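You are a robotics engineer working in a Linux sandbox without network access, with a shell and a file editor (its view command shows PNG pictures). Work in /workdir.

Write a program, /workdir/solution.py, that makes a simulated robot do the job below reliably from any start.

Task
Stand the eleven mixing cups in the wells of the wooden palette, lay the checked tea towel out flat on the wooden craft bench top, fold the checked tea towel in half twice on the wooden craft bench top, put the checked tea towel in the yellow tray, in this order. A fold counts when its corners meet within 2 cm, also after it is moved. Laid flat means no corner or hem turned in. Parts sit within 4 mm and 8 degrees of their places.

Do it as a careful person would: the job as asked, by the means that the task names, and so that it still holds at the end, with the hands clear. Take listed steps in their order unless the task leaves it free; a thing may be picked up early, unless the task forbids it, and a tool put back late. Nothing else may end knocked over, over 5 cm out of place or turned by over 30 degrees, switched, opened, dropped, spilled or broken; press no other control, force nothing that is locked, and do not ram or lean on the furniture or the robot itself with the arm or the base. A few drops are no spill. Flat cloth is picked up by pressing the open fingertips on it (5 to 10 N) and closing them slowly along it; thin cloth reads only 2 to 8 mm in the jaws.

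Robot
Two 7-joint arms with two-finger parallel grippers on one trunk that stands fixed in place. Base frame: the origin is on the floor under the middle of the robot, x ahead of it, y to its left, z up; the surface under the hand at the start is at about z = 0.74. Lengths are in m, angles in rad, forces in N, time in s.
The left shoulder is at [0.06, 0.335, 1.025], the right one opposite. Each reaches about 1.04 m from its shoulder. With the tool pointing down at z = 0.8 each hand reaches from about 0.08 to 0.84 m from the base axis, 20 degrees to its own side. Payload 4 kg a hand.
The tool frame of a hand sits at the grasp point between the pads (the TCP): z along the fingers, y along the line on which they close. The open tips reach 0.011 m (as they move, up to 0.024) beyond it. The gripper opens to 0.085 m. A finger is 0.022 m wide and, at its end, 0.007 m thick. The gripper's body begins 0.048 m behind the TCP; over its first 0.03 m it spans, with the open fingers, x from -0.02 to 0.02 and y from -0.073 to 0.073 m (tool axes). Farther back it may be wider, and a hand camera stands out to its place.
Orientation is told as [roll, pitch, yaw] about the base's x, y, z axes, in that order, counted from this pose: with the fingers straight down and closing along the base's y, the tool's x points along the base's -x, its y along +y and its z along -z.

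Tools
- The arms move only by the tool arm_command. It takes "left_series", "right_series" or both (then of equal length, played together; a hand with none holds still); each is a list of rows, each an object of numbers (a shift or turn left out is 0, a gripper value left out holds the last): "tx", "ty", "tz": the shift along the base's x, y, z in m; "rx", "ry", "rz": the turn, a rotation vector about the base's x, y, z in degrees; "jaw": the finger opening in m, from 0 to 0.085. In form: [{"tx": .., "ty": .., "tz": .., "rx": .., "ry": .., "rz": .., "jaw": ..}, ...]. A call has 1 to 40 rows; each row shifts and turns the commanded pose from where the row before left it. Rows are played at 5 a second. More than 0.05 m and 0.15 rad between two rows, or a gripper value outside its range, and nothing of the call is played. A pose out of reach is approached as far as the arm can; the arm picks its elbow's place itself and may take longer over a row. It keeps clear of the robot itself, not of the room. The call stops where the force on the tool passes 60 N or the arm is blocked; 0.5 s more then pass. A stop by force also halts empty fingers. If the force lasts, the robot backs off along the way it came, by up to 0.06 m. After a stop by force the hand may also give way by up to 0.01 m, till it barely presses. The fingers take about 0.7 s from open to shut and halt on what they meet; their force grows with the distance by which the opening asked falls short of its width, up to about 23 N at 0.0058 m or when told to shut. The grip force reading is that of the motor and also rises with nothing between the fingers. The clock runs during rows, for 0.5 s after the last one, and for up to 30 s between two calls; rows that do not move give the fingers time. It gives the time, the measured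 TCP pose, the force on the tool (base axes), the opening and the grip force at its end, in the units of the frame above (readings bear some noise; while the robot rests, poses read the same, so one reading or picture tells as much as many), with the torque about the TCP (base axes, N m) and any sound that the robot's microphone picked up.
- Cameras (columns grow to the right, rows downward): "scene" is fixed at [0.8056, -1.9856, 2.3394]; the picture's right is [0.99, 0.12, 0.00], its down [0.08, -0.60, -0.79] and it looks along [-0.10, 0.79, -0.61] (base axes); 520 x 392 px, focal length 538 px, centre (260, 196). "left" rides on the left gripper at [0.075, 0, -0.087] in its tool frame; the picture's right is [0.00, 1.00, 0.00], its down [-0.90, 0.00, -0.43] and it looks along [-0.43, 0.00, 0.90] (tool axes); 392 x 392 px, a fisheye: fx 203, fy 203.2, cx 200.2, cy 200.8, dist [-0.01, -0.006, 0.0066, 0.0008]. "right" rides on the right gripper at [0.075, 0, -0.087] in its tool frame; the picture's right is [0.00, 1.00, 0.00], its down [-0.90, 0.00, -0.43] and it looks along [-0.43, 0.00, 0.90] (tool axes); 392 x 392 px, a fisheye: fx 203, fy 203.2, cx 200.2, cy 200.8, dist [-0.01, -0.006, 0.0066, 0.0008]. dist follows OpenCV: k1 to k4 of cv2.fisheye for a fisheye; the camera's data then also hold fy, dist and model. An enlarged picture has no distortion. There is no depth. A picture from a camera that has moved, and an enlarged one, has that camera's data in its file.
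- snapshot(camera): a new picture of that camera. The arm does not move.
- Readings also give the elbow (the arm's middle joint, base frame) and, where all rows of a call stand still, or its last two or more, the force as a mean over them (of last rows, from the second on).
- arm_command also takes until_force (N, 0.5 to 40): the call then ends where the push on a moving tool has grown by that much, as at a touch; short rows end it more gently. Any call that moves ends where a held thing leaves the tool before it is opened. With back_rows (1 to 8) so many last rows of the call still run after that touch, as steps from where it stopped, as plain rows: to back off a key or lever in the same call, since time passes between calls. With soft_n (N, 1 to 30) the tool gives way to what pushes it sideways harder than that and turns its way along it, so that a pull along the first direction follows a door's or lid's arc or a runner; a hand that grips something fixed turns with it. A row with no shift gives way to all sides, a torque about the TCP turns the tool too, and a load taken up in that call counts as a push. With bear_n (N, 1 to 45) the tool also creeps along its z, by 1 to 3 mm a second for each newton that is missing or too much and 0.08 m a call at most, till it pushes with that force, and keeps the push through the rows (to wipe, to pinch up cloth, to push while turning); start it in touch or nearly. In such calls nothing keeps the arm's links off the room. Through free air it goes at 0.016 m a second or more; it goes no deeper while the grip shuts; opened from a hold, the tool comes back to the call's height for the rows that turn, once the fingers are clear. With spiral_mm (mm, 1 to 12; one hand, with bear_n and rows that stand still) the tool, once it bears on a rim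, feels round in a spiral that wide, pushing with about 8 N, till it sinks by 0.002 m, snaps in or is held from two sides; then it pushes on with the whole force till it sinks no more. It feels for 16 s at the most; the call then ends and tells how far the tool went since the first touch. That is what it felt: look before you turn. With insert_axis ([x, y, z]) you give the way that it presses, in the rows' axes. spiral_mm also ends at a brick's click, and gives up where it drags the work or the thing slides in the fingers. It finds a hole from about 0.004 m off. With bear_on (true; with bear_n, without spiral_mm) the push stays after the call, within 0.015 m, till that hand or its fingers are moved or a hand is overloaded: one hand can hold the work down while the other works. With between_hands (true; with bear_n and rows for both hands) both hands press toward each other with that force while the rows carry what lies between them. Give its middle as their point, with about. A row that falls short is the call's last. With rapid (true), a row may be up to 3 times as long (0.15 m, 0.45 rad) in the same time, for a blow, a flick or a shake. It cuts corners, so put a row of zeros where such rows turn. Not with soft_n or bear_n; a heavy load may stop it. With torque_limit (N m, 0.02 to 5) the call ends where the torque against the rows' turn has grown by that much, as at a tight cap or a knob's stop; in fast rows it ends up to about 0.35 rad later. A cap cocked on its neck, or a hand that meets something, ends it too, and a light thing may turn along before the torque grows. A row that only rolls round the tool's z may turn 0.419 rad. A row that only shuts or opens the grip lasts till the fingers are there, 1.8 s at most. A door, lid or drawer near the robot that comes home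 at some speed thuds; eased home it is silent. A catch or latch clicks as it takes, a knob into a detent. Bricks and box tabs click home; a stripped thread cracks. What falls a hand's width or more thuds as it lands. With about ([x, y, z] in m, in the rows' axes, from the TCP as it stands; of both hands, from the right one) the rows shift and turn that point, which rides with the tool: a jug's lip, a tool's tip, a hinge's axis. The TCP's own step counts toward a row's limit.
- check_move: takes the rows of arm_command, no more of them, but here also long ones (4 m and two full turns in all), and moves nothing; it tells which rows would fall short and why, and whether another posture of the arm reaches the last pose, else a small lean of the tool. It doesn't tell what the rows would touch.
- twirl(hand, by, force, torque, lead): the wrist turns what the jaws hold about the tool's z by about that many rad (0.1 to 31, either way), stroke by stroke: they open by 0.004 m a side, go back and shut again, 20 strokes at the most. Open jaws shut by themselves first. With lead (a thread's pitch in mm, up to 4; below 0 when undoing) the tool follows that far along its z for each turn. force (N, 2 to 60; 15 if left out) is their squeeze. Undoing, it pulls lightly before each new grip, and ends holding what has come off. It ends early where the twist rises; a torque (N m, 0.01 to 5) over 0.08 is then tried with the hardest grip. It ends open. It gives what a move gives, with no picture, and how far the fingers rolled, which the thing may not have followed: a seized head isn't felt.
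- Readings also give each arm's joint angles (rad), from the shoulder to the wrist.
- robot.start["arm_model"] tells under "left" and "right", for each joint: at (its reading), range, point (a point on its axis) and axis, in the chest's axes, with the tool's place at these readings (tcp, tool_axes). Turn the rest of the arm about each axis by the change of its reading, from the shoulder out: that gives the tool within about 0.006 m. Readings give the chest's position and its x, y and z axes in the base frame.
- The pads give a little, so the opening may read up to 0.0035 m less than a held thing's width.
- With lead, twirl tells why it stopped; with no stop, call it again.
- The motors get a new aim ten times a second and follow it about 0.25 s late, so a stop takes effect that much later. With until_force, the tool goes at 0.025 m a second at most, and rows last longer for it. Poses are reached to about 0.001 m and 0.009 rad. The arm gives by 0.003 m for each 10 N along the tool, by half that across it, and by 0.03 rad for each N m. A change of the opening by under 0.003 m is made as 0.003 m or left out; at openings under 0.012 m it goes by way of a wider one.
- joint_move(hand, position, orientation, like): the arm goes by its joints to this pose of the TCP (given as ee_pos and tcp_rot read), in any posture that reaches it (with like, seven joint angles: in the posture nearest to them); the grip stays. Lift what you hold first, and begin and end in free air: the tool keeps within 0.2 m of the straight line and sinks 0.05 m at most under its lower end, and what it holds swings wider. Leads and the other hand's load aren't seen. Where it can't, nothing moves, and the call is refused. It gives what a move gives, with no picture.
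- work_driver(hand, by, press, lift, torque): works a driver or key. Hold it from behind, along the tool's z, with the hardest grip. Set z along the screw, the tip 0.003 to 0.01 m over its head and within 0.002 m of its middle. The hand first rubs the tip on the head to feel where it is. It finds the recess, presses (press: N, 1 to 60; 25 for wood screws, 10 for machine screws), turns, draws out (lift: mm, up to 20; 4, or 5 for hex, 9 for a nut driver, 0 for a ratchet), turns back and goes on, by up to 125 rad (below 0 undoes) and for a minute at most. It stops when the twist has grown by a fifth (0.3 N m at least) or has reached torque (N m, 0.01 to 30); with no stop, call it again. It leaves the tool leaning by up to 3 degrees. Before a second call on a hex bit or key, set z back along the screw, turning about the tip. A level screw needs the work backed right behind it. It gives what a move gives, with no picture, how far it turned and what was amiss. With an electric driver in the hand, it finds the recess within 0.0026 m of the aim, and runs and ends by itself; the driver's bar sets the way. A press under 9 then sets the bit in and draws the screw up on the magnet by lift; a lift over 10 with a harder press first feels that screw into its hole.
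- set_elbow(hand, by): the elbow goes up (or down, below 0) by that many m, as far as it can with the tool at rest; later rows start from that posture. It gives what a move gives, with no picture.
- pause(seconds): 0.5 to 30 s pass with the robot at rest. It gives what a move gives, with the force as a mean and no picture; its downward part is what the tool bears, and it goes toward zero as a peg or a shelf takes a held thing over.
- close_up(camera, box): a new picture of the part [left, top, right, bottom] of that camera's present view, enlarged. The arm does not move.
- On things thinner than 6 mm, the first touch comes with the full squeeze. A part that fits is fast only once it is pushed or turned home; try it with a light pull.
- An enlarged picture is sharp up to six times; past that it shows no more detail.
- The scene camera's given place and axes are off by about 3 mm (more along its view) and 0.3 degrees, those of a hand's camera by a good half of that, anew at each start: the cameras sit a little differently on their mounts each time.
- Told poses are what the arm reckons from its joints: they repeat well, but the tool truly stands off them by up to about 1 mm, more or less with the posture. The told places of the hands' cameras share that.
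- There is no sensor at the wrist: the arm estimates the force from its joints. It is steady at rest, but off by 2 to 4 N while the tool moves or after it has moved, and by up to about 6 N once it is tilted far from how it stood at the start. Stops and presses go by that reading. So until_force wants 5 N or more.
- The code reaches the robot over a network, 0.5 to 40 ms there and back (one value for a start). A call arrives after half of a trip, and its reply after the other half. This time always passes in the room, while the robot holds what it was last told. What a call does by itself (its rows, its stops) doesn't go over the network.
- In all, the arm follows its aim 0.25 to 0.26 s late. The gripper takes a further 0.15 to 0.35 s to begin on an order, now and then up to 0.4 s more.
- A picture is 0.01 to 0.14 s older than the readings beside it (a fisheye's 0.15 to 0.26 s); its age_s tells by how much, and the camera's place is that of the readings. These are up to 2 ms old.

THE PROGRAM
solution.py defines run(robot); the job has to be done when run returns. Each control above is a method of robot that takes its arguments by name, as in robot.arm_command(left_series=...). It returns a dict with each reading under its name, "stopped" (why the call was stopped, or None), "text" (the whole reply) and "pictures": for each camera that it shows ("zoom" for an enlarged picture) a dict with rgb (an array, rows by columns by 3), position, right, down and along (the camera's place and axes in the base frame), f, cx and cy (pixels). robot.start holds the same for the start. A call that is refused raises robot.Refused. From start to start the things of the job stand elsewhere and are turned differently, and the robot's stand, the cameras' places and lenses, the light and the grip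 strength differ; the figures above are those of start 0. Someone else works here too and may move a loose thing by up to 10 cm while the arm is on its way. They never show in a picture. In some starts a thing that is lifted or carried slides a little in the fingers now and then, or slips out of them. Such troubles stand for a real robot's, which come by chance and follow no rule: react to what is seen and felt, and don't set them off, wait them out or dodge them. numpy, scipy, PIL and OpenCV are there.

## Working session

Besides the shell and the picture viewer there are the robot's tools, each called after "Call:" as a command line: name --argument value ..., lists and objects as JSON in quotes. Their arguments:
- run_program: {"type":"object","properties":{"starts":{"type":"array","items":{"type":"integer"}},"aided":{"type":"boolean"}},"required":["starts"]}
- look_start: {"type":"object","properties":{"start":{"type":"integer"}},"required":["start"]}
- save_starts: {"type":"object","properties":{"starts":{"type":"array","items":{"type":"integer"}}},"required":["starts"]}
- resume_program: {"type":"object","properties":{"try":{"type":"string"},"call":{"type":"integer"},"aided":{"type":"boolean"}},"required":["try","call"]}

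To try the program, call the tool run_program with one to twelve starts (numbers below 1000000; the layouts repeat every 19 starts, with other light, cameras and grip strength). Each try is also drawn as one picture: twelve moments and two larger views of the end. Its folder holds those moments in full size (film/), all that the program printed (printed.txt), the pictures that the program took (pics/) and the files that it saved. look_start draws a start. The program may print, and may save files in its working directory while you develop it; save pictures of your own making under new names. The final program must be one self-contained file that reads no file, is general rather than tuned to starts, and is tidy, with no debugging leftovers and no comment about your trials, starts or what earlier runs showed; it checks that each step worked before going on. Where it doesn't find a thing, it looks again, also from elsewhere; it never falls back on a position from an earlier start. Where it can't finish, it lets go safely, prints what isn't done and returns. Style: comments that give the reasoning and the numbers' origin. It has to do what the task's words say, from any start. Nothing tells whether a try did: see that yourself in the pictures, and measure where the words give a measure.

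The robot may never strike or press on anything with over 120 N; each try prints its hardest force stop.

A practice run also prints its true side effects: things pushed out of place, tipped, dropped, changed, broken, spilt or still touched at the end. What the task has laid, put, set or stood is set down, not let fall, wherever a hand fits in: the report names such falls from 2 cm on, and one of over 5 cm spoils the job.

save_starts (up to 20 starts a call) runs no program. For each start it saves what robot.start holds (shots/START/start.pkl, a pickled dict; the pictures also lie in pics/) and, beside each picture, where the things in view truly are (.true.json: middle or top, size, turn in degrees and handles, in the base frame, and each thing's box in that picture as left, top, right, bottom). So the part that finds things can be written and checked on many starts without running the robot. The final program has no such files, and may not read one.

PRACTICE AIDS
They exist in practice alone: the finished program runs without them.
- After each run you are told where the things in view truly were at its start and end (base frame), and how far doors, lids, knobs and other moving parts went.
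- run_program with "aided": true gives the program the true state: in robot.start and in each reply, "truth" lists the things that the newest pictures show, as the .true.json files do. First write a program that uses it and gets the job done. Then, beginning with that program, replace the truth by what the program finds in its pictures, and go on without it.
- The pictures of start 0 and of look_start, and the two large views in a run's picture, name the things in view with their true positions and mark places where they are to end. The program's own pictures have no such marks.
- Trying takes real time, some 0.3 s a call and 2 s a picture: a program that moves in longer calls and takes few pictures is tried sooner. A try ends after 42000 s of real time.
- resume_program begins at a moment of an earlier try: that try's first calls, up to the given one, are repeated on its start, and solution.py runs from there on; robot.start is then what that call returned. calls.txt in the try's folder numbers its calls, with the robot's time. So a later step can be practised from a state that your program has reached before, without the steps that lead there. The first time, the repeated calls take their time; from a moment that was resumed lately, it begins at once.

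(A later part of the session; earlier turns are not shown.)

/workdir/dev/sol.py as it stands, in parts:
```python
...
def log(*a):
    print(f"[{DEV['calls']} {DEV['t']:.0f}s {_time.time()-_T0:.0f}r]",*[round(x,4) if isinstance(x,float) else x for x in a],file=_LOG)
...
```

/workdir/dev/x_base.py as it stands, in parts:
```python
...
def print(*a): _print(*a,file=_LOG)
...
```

```bash
cd /workdir && cat dev/mock.py; grep -n "FLAT\|== \|RESULT\|sides" runs/012_start81/log.txt | head -20; head -12 runs/012_start81/log.txt | cut -c1-200
```

```text
# smoke test: python3 dev/mock.py START [flat|heap]  (runs /workdir/solution.py on a crude kinematic mock)
import sys,os,pickle,numpy as np,cv2,shutil
from scipy.spatial.transform import Rotation as Rot
sys.path[:0]=['/workdir','/workdir/dev']; import kin,json
S=int(sys.argv[1]); MODE=sys.argv[2] if len(sys.argv)>2 else 'heap'
d=f'/tmp/mock_start{S}'; shutil.rmtree(d,ignore_errors=True); os.makedirs(d); os.chdir(d)
import solution as so
T=kin.layout(S%19); B=np.array(T['cup board']['centre'][:2]); R0=np.diag([-1.,1,-1])
class Robot:
    class Refused(Exception): pass
    def __init__(s):
        s.start=pickle.load(open(f'/workdir/shots/{S%19}/start.pkl','rb')); s.t=0; s.lays=0
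        s.p={h:np.array(s.start[h+'_ee_pos']) for h in so.HANDS}; s.R={h:R0.copy() for h in so.HANDS}; s.w={h:0.085 for h in so.HANDS}; s.held={h:None for h in so.HANDS}
        s.tray=so.Rectangle(np.array(T['towel tray']['top'][:2]),T['towel tray']['yaw']+90,(0.27,0.22))
        s.cups=[dict(t,centre=np.array(t['centre'])) for t in json.load(open(f'/workdir/shots/{S%19}/pics/000_scene.true.json'))['things'] if 'mixing' in t['name']]
        s.stage=0
    def towel(s):
        m=np.array([max(B[0]-0.16,0.38)+0.1434,B[1]+0.39]); L,W=0.3904,0.2928
        return [so.Rectangle(m-[0,0.15],40,(0.16,0.13)),so.Rectangle(m,40,(0.25,0.2)),so.Rectangle(m,0,(L,W)),so.Rectangle(m,92,(L,W)),so.Rectangle(m-[W/4,0],92,(L,W/2)),so.Rectangle(m-[W/4,L/4],92,(L/2,W/2)),so.Rectangle(s.tray.centre,s.tray.angle,(L/2,W/2))][min(s.stage,6)]
    def truth(s): return [dict(c,centre=c['centre'].tolist()) for c in s.cups]+[dict(name='wooden palette',centre=[B[0]+0.09,B[1],0.758],yaw=-90),dict(name='tea towel',own_corners=so.at_height(s.towel().corners,0.741).round(3).tolist(),lies_open=1,top_z=0.74)]
    def read(s):
        r=dict(t=s.t,stopped=None,text='',pictures={})
        for h in so.HANDS: r.update({h+'_ee_pos':s.p[h].tolist(),h+'_tcp_rot':Rot.from_matrix(s.R[h]@R0.T).as_euler('xyz').tolist(),h+'_gripper_width':s.w[h],h+'_wrist_force':[0,0,0]})
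        return r
    def pause(s,seconds): assert 0.5<=seconds<=30; s.t+=seconds; return s.read()
    def check_move(s,**k): json.dumps(k); return dict(stopped=None)
    def joint_move(s,hand,position,orientation,like=None): s.p[hand]=np.array(position); s.R[hand]=Rot.from_euler('xyz',orientation).as_matrix()@R0; s.t+=7; return s.read()
    def arm_command(s,**k):
        json.dumps(k); m=3 if k.get('rapid') else 1; n={len(v) for q,v in k.items() if 'series' in q}; assert len(n)==1 and 1<=max(n)<=40; s.t+=0.5+0.2*max(n); rel=False
        for h in so.HANDS:
            for r in k.get(h+'_series',[]):
                dp=np.array([r.get(q,0) for q in('tx','ty','tz')]); dr=np.radians([r.get(q,0) for q in('rx','ry','rz')])
                assert np.linalg.norm(dp)<=0.05*m and np.linalg.norm(dr)<=0.15*m,r
                s.p[h]=s.p[h]+dp; s.R[h]=Rot.from_rotvec(dr).as_matrix()@s.R[h]; g=s.p[h]+s.R[h][:,2]*0.016
                if s.held[h]=='tray': s.tray.centre=s.tray.centre+dp[:2]
                elif isinstance(s.held[h],dict): s.held[h]['centre']=g-[0,0,0.005]
                if 'jaw' in r:
                    assert 0<=r['jaw']<=0.085
                    c=min(s.cups,key=lambda c:np.linalg.norm(c['centre']-g))
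                    if s.held[h] is None:
                        s.w[h]=r['jaw']
                        if r['jaw']<0.033 and np.linalg.norm(c['centre']-g)<0.012: s.held[h]=c; s.w[h]=0.033
                        elif r['jaw']<0.002 and g[2]<0.77: s.held[h]='tray' if abs(s.tray.outside(g))<0.01 else 'cloth'; s.w[h]=0.003
                    elif r['jaw']>s.w[h]:
                        if isinstance(s.held[h],dict): s.held[h]['tilt']=0
                        s.stage=max(s.stage,3*(MODE=='flat' and s.held[h]=='tray')); rel|=s.held[h]=='cloth'; s.held[h]=None; s.w[h]=r['jaw']
        s.stage+=rel
        return s.read()
    def render(s,h,xy,**cam):
        A=s.R[h]@np.array([[0,1,0],[-0.903,0,-0.43],[-0.43,0,0.903]]).T; e=s.p[h]+s.R[h]@[0.075,0,-0.087]; D=xy@A.T
        at=lambda z: e[:2]+D[...,:2]*((z-e[2])/np.minimum(D[...,2],-1e-6))[...,None]
        im=np.zeros(D.shape)+[60,58,62]; P=at(0.74); im[(P[...,0]>B[0]-0.21)&(P[...,1]<B[1]+1.02)]=[190,170,140]
        im[so.Rectangle(B,0,(0.35,0.27)).outside(at(0.751))<0]=[70,92,84]; im[s.tray.outside(at(0.764))<0]=[200,160,30]
        tw=s.towel(); P=at(0.742); U=(P-tw.corners[0])@tw.axes.T; m=tw.outside(P)<0; im[m]=np.array([[185,180,170],[175,144,136],[140,60,57]])[((U%0.0488)<0.0145).sum(-1)][m]
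        pal=so.Rectangle(B+[0.09,0],90,(0.21,0.148)); P=at(0.765); im[pal.outside(P)<0]=[205,170,130]
        for w in so.well_centres(pal): im[np.linalg.norm(P-w,axis=-1)<0.017]=[150,120,88]
        for c in s.cups:
            for hh in np.linspace(0,0.026,9): im[np.linalg.norm(at(c['centre'][2]-0.013+hh)-c['centre'][:2],axis=-1)<0.015+hh/13]=[120,125,118]
            if c['centre'][2]+0.03<e[2]: r=np.linalg.norm(at(c['centre'][2]+0.013)-c['centre'][:2],axis=-1); im[r<0.017]=[205,200,192]; im[r<0.0147]=[140,136,130]
        im=cv2.GaussianBlur(im,(0,0),0.7)+np.random.normal(0,1,im.shape)
        return dict(cam,rgb=np.uint8(im),position=e,right=A[:,0],down=A[:,1],along=A[:,2])
    def snapshot(s,camera):
        u,v=np.meshgrid((np.arange(392)-200)/203,(np.arange(392)-200)/203); r=np.hypot(u,v)+1e-9
        return dict(stopped=None,truth=s.truth(),pictures={camera:s.render(camera,np.dstack([u/r*np.sin(r),v/r*np.sin(r),np.cos(r)]),f=203,fy=203,cx=200,cy=200,dist=[0,0,0,0],model='fisheye')})
    def close_up(s,camera,box):
        camera=camera.replace('scene','left'); json.dumps(box); q=(np.array([[box[i],box[j]] for i in(0,2) for j in(1,3)])-200)/203; r=np.linalg.norm(q,axis=1)[:,None]; q=q/r*np.tan(np.minimum(r,1.2))
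        f=392/np.ptp(q,axis=0).max(); cx,cy=196-f*(q.max(0)+q.min(0))/2; u,v=np.meshgrid((np.arange(392)-cx)/f,(np.arange(392)-cy)/f)
        return dict(stopped=None,truth=s.truth(),pictures={'zoom':s.render(camera,np.dstack([u,v,u*0+1]),f=f,cx=cx,cy=cy)})
r=Robot(); so.run(r); print('mock time',r.t); os.system(f'cut -c1-170 log.txt | tail -n {os.environ.get("N",25)}')
10:[29 37s 111r] == unravel
26:[60 101s 891r] == by hem 0.321 -1 [(0.055, 0.0), (0.04, 0.049)]
37:[76 127s 1129r] == smooth 8.0 [ 0.0788 -0.0697]
42:[88 140s 1201r] == by hem 0.354 1 [(0.04, 0.049), (0.04, 0.049)]
50:[103 165s 1429r] == smooth 8.0 [-0.0638 -0.0546]
54:[114 176s 1495r] sides [0.2937 0.2955 0.3927 0.3981] [0.08528508207836988, 0.11965021131906434, 0.15972934167761804, 0.10043007878969333]
55:[114 176s 1495r] FLAT
56:[114 176s 1495r] == fold 1
68:[130 205s 1710r] RESULT 1 [ 6. 11.]
69:[130 205s 1710r] == fold 2 Rectangle(centre=array([ 0.5244, -0.0625]), angle=-90.0, size=(0.409, 0.151))
[6 16s 47r] green board Rectangle(centre=array([ 0.5078, -0.4253]), angle=0.0, size=(0.3375, 0.2595))
[8 17s 51r] green board Rectangle(centre=array([ 0.5122, -0.429 ]), angle=0.0, size=(0.339, 0.2595))
[11 20s 58r] yellow tray Rectangle(centre=array([0.5021, 0.2224]), angle=12.63336181640625, size=(0.26664291381835936, 0.21667575073242187))
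[13 22s 63r] yellow tray Rectangle(centre=array([0.5018, 0.2236]), angle=12.994613647460938, size=(0.26803256225585936, 0.21732672119140625))
[23 34s 99r] yellow tray Rectangle(centre=array([0.5   , 0.3572]), angle=12.835609436035156, size=(0.2686033325195312, 0.21808168029785155))
[23 34s 99r] Lane(edge_x=0.2968849452120058, right_y=-0.294, left_y=0.21994788127660647) Rectangle(centre=array([0.5018, 0.2236]), angle=12.994613647460938, size=(0.27, 0.22)) Rectangle(centre=array([
[29 37s 111r] look [([0.541, 0.027], 0, 0.29), ([0.639, -0.192], 1, 0.35)] hems []
[29 37s 111r]   TRUE  [[0.523, -0.113, 0.741], [0.479, 0.004, 0.741], [0.54, 0.028, 0.741], [0.642, -0.193, 0.741]] 0.28 0.8
[29 37s 111r]   VARIANT flap 0.037
[29 37s 111r] == unravel
[34 55s 272r] pinched [('right', array([ 0.6107, -0.1636]), 0.0029, array([-0.1, -2.7, 10.1]), 0.7665)]
[35 56s 285r]   lifted [0.0024]
```

```bash
cd /workdir && cat > dev/gaps.py <<'E'
# corner offsets (mm) from their mean at each RESULT, with z
import sys,glob,numpy as np
np.set_printoptions(linewidth=200,suppress=True,legacy='1.25')
for d in sorted(sum((glob.glob(f'/workdir/runs/{r}_start*') for r in sys.argv[1:]),[])):
    mode=''
    for l in open(d+'/log.txt'):
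        b=l.split('] ',1)[-1].strip()
        if b.startswith('== '): mode=b[3:9]
        if b.startswith('TRUE'): C=np.array(eval(b[b.index('[['):b.index(']]')+2]))
        if b.startswith('RESULT'):
            if mode=='fold 1':
                P=[(0,3),(1,2)] if np.linalg.norm(C[0]-C[3])<np.linalg.norm(C[0]-C[1]) else [(0,1),(3,2)]
                P=sorted([sorted(p,key=lambda k:C[k,2]) for p in P],key=lambda p:C[p[0],1])
                print(d[-12:],mode,*[(((C[b_]-C[a])*1000).round().astype(int).tolist(),round((C[a,2]-.741)*1000)) for a,b_ in P])
            else:
                S=C[np.argsort(C[:,2])]; print(d[-12:],mode,((S-[*S[0,:2],.741])*1000).round().astype(int).tolist(),b[7:22])
E
python3 dev/gaps.py 016 | grep "fold 1"; grep -n "Lane\|FLAT" runs/012_start81/log.txt | cut -c1-400; sed -n '108,116p' runs/012_start81/calls.txt | cut -c1-120
```

```text
016_start311 fold 1 ([-5, 1, 2], 0) ([7, 1, 0], 0)
016_start331 fold 1 ([34, 30, 0], 0) ([-5, -7, 1], 0)
016_start346 fold 1 ([-7, 2, 2], 0) ([9, 0, 0], 0)
016_start392 fold 1 ([7, 1, 0], 0) ([-4, 1, 8], 0)
016_start412 fold 1 ([-4, 2, 1], 0) ([1, -17, 2], 0)
016_start432 fold 1 ([23, 14, 3], 0) ([9, 0, 0], 0)
016_start472 fold 1 ([-22, -23, 0], 0) ([2, 2, 1], 0)
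016_start492 fold 1 ([-5, -5, 1], 0) ([-4, -10, 3], 0)
016_start512 fold 1 ([13, -4, 0], 0) ([-8, 0, 2], 0)
016_start513 fold 1 ([11, 1, 0], 0) ([8, 0, 0], 0)
6:[23 34s 99r] Lane(edge_x=0.2968849452120058, right_y=-0.294, left_y=0.21994788127660647) Rectangle(centre=array([0.5018, 0.2236]), angle=12.994613647460938, size=(0.27, 0.22)) Rectangle(centre=array([0.5   , 0.3572]), angle=12.835609436035156, size=(0.27, 0.22))
55:[114 176s 1495r] FLAT
108 174.6 s arm_command
109 176.5 s arm_command
110 176.6 s snapshot
111 176.8 s close_up
112 176.8 s close_up
113 176.9 s close_up
114 176.9 s close_up
115 180.3 s arm_command
116 182.4 s arm_command
```

```bash
cd /workdir && python3 dev/gaps.py 012 | grep "fold 1"; grep -A14 "== fold 1" runs/016_start513/log.txt | cut -c1-260; grep -B3 "== fold 1" runs/016_start513/log.txt | cut -c1-260
```

```text
012_start185 fold 1 ([-9, 2, 1], 0) ([-5, 2, 2], 2)
/012_start21 fold 1 ([-2, 14, 11], 0) ([-4, 4, 0], 0)
/012_start39 fold 1 ([-5, 7, 0], 1) ([-7, 0, 1], 0)
/012_start81 fold 1 ([11, 1, 0], 0) ([6, -2, 0], 0)
[418 530s 2811r] == fold 1 0.3904
[421 546s 2945r] pinched [('left', array([0.5373, 0.1881]), 0.0052, array([ 1.7, -0.3,  9.6]), 0.7654), ('right', array([ 0.5377, -0.1068]), 0.002, array([ 0.9, -0.3,  8.7]), 0.7654)]
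[422 548s 2965r]   lifted [0.002, 0.002]
[423 552s 3016r]   tips [array([0.3974, 0.1882, 0.906 ]), array([ 0.3975, -0.1074,  0.9054])] [0.002, 0.002]
[423 552s 3016r]   TRUE carried [[0.385, -0.156, 0.773], [0.374, 0.238, 0.773], [0.392, 0.238, 0.773], [0.387, -0.152, 0.777]] 0.09 0.918
[426 555s 3069r]   tips [array([0.5876, 0.1879, 0.7531]), array([ 0.5881, -0.1068,  0.7514])] [0.002, 0.002]
[426 555s 3069r]   TRUE carried [[0.456, -0.154, 0.741], [0.462, 0.242, 0.741], [0.47, 0.242, 0.741], [0.467, -0.153, 0.741]] 0.49 0.767
[435 561s 3103r] look [([0.462, 0.241], 1, 0.09), ([0.606, 0.243], 0, 0.11), ([0.6, -0.16], 1, 0.12), ([0.454, -0.155], 2, 0.14)] hems [3.0, 8.0, 8.0, 8.0, 3.0, 3.0, 3.0, 8.0]
[435 561s 3103r]   TRUE  [[0.456, -0.154, 0.741], [0.462, 0.242, 0.741], [0.47, 0.242, 0.741], [0.467, -0.153, 0.741]] 0.52 0.756
[435 561s 3103r] RESULT [ 8. 11.] share 0.514 body [2. 5.] box [ 4. 16.]
[435 561s 3103r]   middle [-0.0027  0.0006] 0.0525
[435 561s 3103r] == fold 2 [-0.0017 -0.0052]
[435 561s 3103r]   VARIANT w2 0.07
[438 577s 3277r] pinched [('right', array([0.5283, 0.0373]), 0.0059, array([ 0.3,  0.7, 10. ]), 0.7681)]
[439 578s 3293r]   lifted [0.0059]
[418 530s 2811r] FLAT
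[418 530s 2811r]   middle [-0.0003 -0.0002] 0.0559
[418 530s 2811r]   middle [ 0.0019 -0.0026] 0.0556
[418 530s 2811r] == fold 1 0.3904
```

```bash
cd /workdir && cat > dev/hang1.py <<'E'
import sys,glob,numpy as np
from numpy import array
np.set_printoptions(linewidth=200,suppress=True,legacy='1.25')
for d in sorted(sum((glob.glob(f'/workdir/runs/{r}_start*') for r in sys.argv[1:]),[])):
    on=False
    for l in open(d+'/log.txt'):
        b=l.split('] ',1)[-1].strip()
        if b.startswith('== '): on=b.startswith('== fold 1'); T=[C]
        if b.startswith('TRUE'):
            C=np.array(eval(b[b.index('[['):b.index(']]')+2]))
            if on: T.append(C)
        if on and b.startswith('pinched'): G=eval(b[8:])
        if on and b.startswith('lifted'): W=eval(b[7:])
        if on and b.startswith('RESULT'):
            F=T[0]; o=np.argsort(-F[:,1]); out=[]
            for g,w,p in zip(G,W,(o[:2],o[2:])):
                n,f=sorted(p,key=lambda k:F[k,0])
                out.append(f"off {(g[1][0]-F[p,0].mean())*1000:5.1f} w {g[2]*1000:.1f}/{w*1000:.1f} hang {(T[1][f,2]-T[1][n,2])*1000:4.0f} laid {(T[-2][f,0]-T[-2][n,0])*1000:4.0f} end {(T[-1][f,0]-T[-1][n,0])*1000:4.0f}")
            print(d[-12:],' | '.join(out)); on=False
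E
sed -i 's/^    on=False/    on=False; C=None/' dev/hang1.py; python3 dev/hang1.py 012 016
```

```text
012_start185 off  -1.3 w 3.3/2.6 hang    0 laid    5 end    5 | off   3.5 w 3.3/2.6 hang    4 laid    9 end    9
/012_start21 off  -0.1 w 6.4/2.3 hang   -1 laid    4 end    4 | off  -4.5 w 2.3/2.3 hang   -6 laid    1 end    2
/012_start39 off   2.8 w 2.4/2.4 hang    0 laid    7 end    7 | off  -1.0 w 2.4/2.4 hang   -6 laid    4 end    5
/012_start81 off   1.3 w 2.0/2.0 hang    2 laid    6 end    6 | off   0.9 w 2.0/2.0 hang    1 laid   11 end   11
016_start311 off  -3.6 w 2.0/2.0 hang   -2 laid    7 end    7 | off  -5.7 w 2.0/2.0 hang   -1 laid    5 end    5
016_start331 off  -4.0 w 4.6/1.9 hang   -1 laid    4 end    5 | off   3.1 w 3.0/2.3 hang    5 laid   34 end   34
016_start346 off  -5.6 w 4.7/2.1 hang   -3 laid    9 end    9 | off  -6.1 w 4.7/2.1 hang   -1 laid    7 end    7
016_start392 off  -6.4 w 4.8/2.1 hang   -3 laid    3 end    4 | off  -3.8 w 4.4/2.1 hang    2 laid    7 end    7
016_start412 off  -8.4 w 3.2/1.9 hang   -8 laid   -1 end   -1 | off  -4.1 w 4.5/1.9 hang   -2 laid    4 end    4
016_start432 off  -2.6 w 4.3/1.9 hang    1 laid    9 end    9 | off   4.0 w 4.1/1.9 hang   13 laid   23 end   23
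016_start472 off  -5.2 w 1.9/1.9 hang   -7 laid   -2 end   -2 | off  -5.3 w 4.8/1.9 hang   -1 laid   22 end   22
016_start492 off  -5.2 w 4.3/2.0 hang   -2 laid    4 end    4 | off  -6.2 w 5.9/2.0 hang    0 laid    5 end    5
016_start512 off  -5.7 w 5.6/2.0 hang    1 laid    8 end    8 | off  -3.2 w 4.4/2.0 hang    4 laid   12 end   13
016_start513 off  -4.2 w 5.2/2.0 hang    0 laid    8 end    8 | off  -3.3 w 2.0/2.0 hang    4 laid   11 end   11
```

```bash
cd /workdir && python3 dev/creases.py 016 012 | cut -c1-150; ls runs/016_start346/v*towel* | head -5;  ls runs/016_start432/v*towel* | head -4; cat dev/flow.py | head -8
```

```text
012 101  0.10 z 0 u42 h18             | 0.18 z 0 h20 h15             | 0.50 z 0 u47 h64 h20 h19     | 0.50 z 0 h16 h18            
012 123  0.20 z 1 h26 h27 h38         | 0.24 z 0 u30 h58 h18 h3      | 0.05 z 0 h32                 | 0.09 z 7 u26 h30            
012 144  0.22 z 0 h23 h20             | 0.21 z 0 u42 u19 t26         | 0.06 z 0 u74                 | 0.19 z 1 u26 u46 h21        
012 165    -      h32 h25 u38         |   -      u40 h35             |   -      u39                 |   -      u27 h31            
012 185  0.08 z 0 h33                 | 0.16 z 0 u40 h53             | 0.07 z 0                     | 0.09 z10 u15                
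012 205    -      h22 h24 h32         |   -      u41 t27 h42 h49     |   -                          |   -      u12                
012 21   0.10 z 0 h22 h36             | 0.13 z10 u30 h43 h15         | 0.08 z 0 h24                 | 0.20 z 0 u19 h30            
012 225  0.14 z 9 h23                 | 0.14 z 6 u33 t25             | 0.06 z 0                     | 0.09 z 0 u18                
012 245    -                          |   -      u41 u41 h22         |   -      h22                 |   -      u18                
012 39   0.18 z 0 h26 h41             | 0.14 z 0 u7 t13              | 0.05 z 0                     | 0.13 z 9 u17 h32            
012 61     -      u43 h35             |   -      u39 h35 h25         |   -      u43 t34 h34         |   -      u28 h28            
012 81   0.12 z 1 h29                 | 0.09 z 0 u39 t36             | 0.10 z 3 h32                 | 0.16 z 4 u43 h32            
016 311  0.11 z 0 h33                 | 0.07 z 0 u41 t42             | 0.10 z 0 h33                 | 0.11 z 3 u25 h31            
016 331  0.11 z 0 h35 h32 h33 h34     | 0.16 z 0 u24 t36 h34 h34 h35 | 0.06 z 0 h32                 | 0.38 z18 u19 h18            
016 346  0.10 z 3 h32                 | 0.11 z 0 u40 h31             | 0.06 z 0                     | 0.07 z 5 u31                
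016 372  0.12 z 0 u60 h33 h33         | 0.50 z 0 u37 u42 t24         | 0.16 z 1 u29 u19 t51 t39     | 0.08 z 0 u31 u44 h31 h31    
016 392  0.10 z 0 h34                 | 0.12 z 4 u41 h44             | 0.05 z 0                     | 0.07 z 5 u25                
016 412  0.12 z 0 h33 h34             | 0.19 z 6 u12 t26 t30         | 0.06 z 0                     | 0.09 z 0 u26                
016 432  0.12 z 0 h33 h31 h31 h32     | 0.07 z 0 u41 t36 h32 h33 h32 | 0.09 z 0 h35 h33             | 0.35 z 0 u15 h28 h29        
016 452    -      u41 u43 u36         |   -      u67                 |   -      u26 u39             |   -      u65                
016 472  0.07 z 0                     | 0.12 z 0 u41 h33             | 0.10 z 0 h33 h31             | 0.20 z 0 u20 t43            
016 492  0.13 z 0 h34                 | 0.16 z 1 u42 t42             | 0.05 z 0                     | 0.10 z 9 u20                
016 512  0.10 z 0 h34                 | 0.10 z 2 u38 u41 h62         | 0.08 z 0                     | 0.11 z 6 u34 u43            
016 513  0.13 z 0 h32                 | 0.10 z 1 u32 t36             | 0.08 z 0 u53 h33             | 0.13 z 0 u13 h30            
runs/016_start346/v061_towel_273.jpg
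runs/016_start346/v062_towel_288.jpg
runs/016_start346/v063_towel_305.jpg
runs/016_start346/v064_towel_321.jpg
runs/016_start346/v065_towel_334.jpg
runs/016_start432/v064_towel_285.jpg
runs/016_start432/v065_towel_300.jpg
runs/016_start432/v066_towel_318.jpg
runs/016_start432/v067_towel_335.jpg
# flow montage: python3 dev/flow.py scale files... (keeps metric scale; a '/' argument starts a new row)
import sys,cv2,numpy as np,os
def flow(items,out='/workdir/view/m.jpg',W=1900):
    rows=[[]]
    for it in items:
        if it is None: rows.append([]); continue
        if sum(i.shape[1]+2 for i in rows[-1])+it.shape[1]>W: rows.append([])
        rows[-1].append(it)
```

```bash
cd /workdir && L=""; for s in 311 346 392 412 432 472 492 513; do L="$L $(ls runs/016_start$s/v*towel* | head -4)"; done; python3 dev/flow.py 0.62 $L
```

```text
(858, 1872, 3)
```

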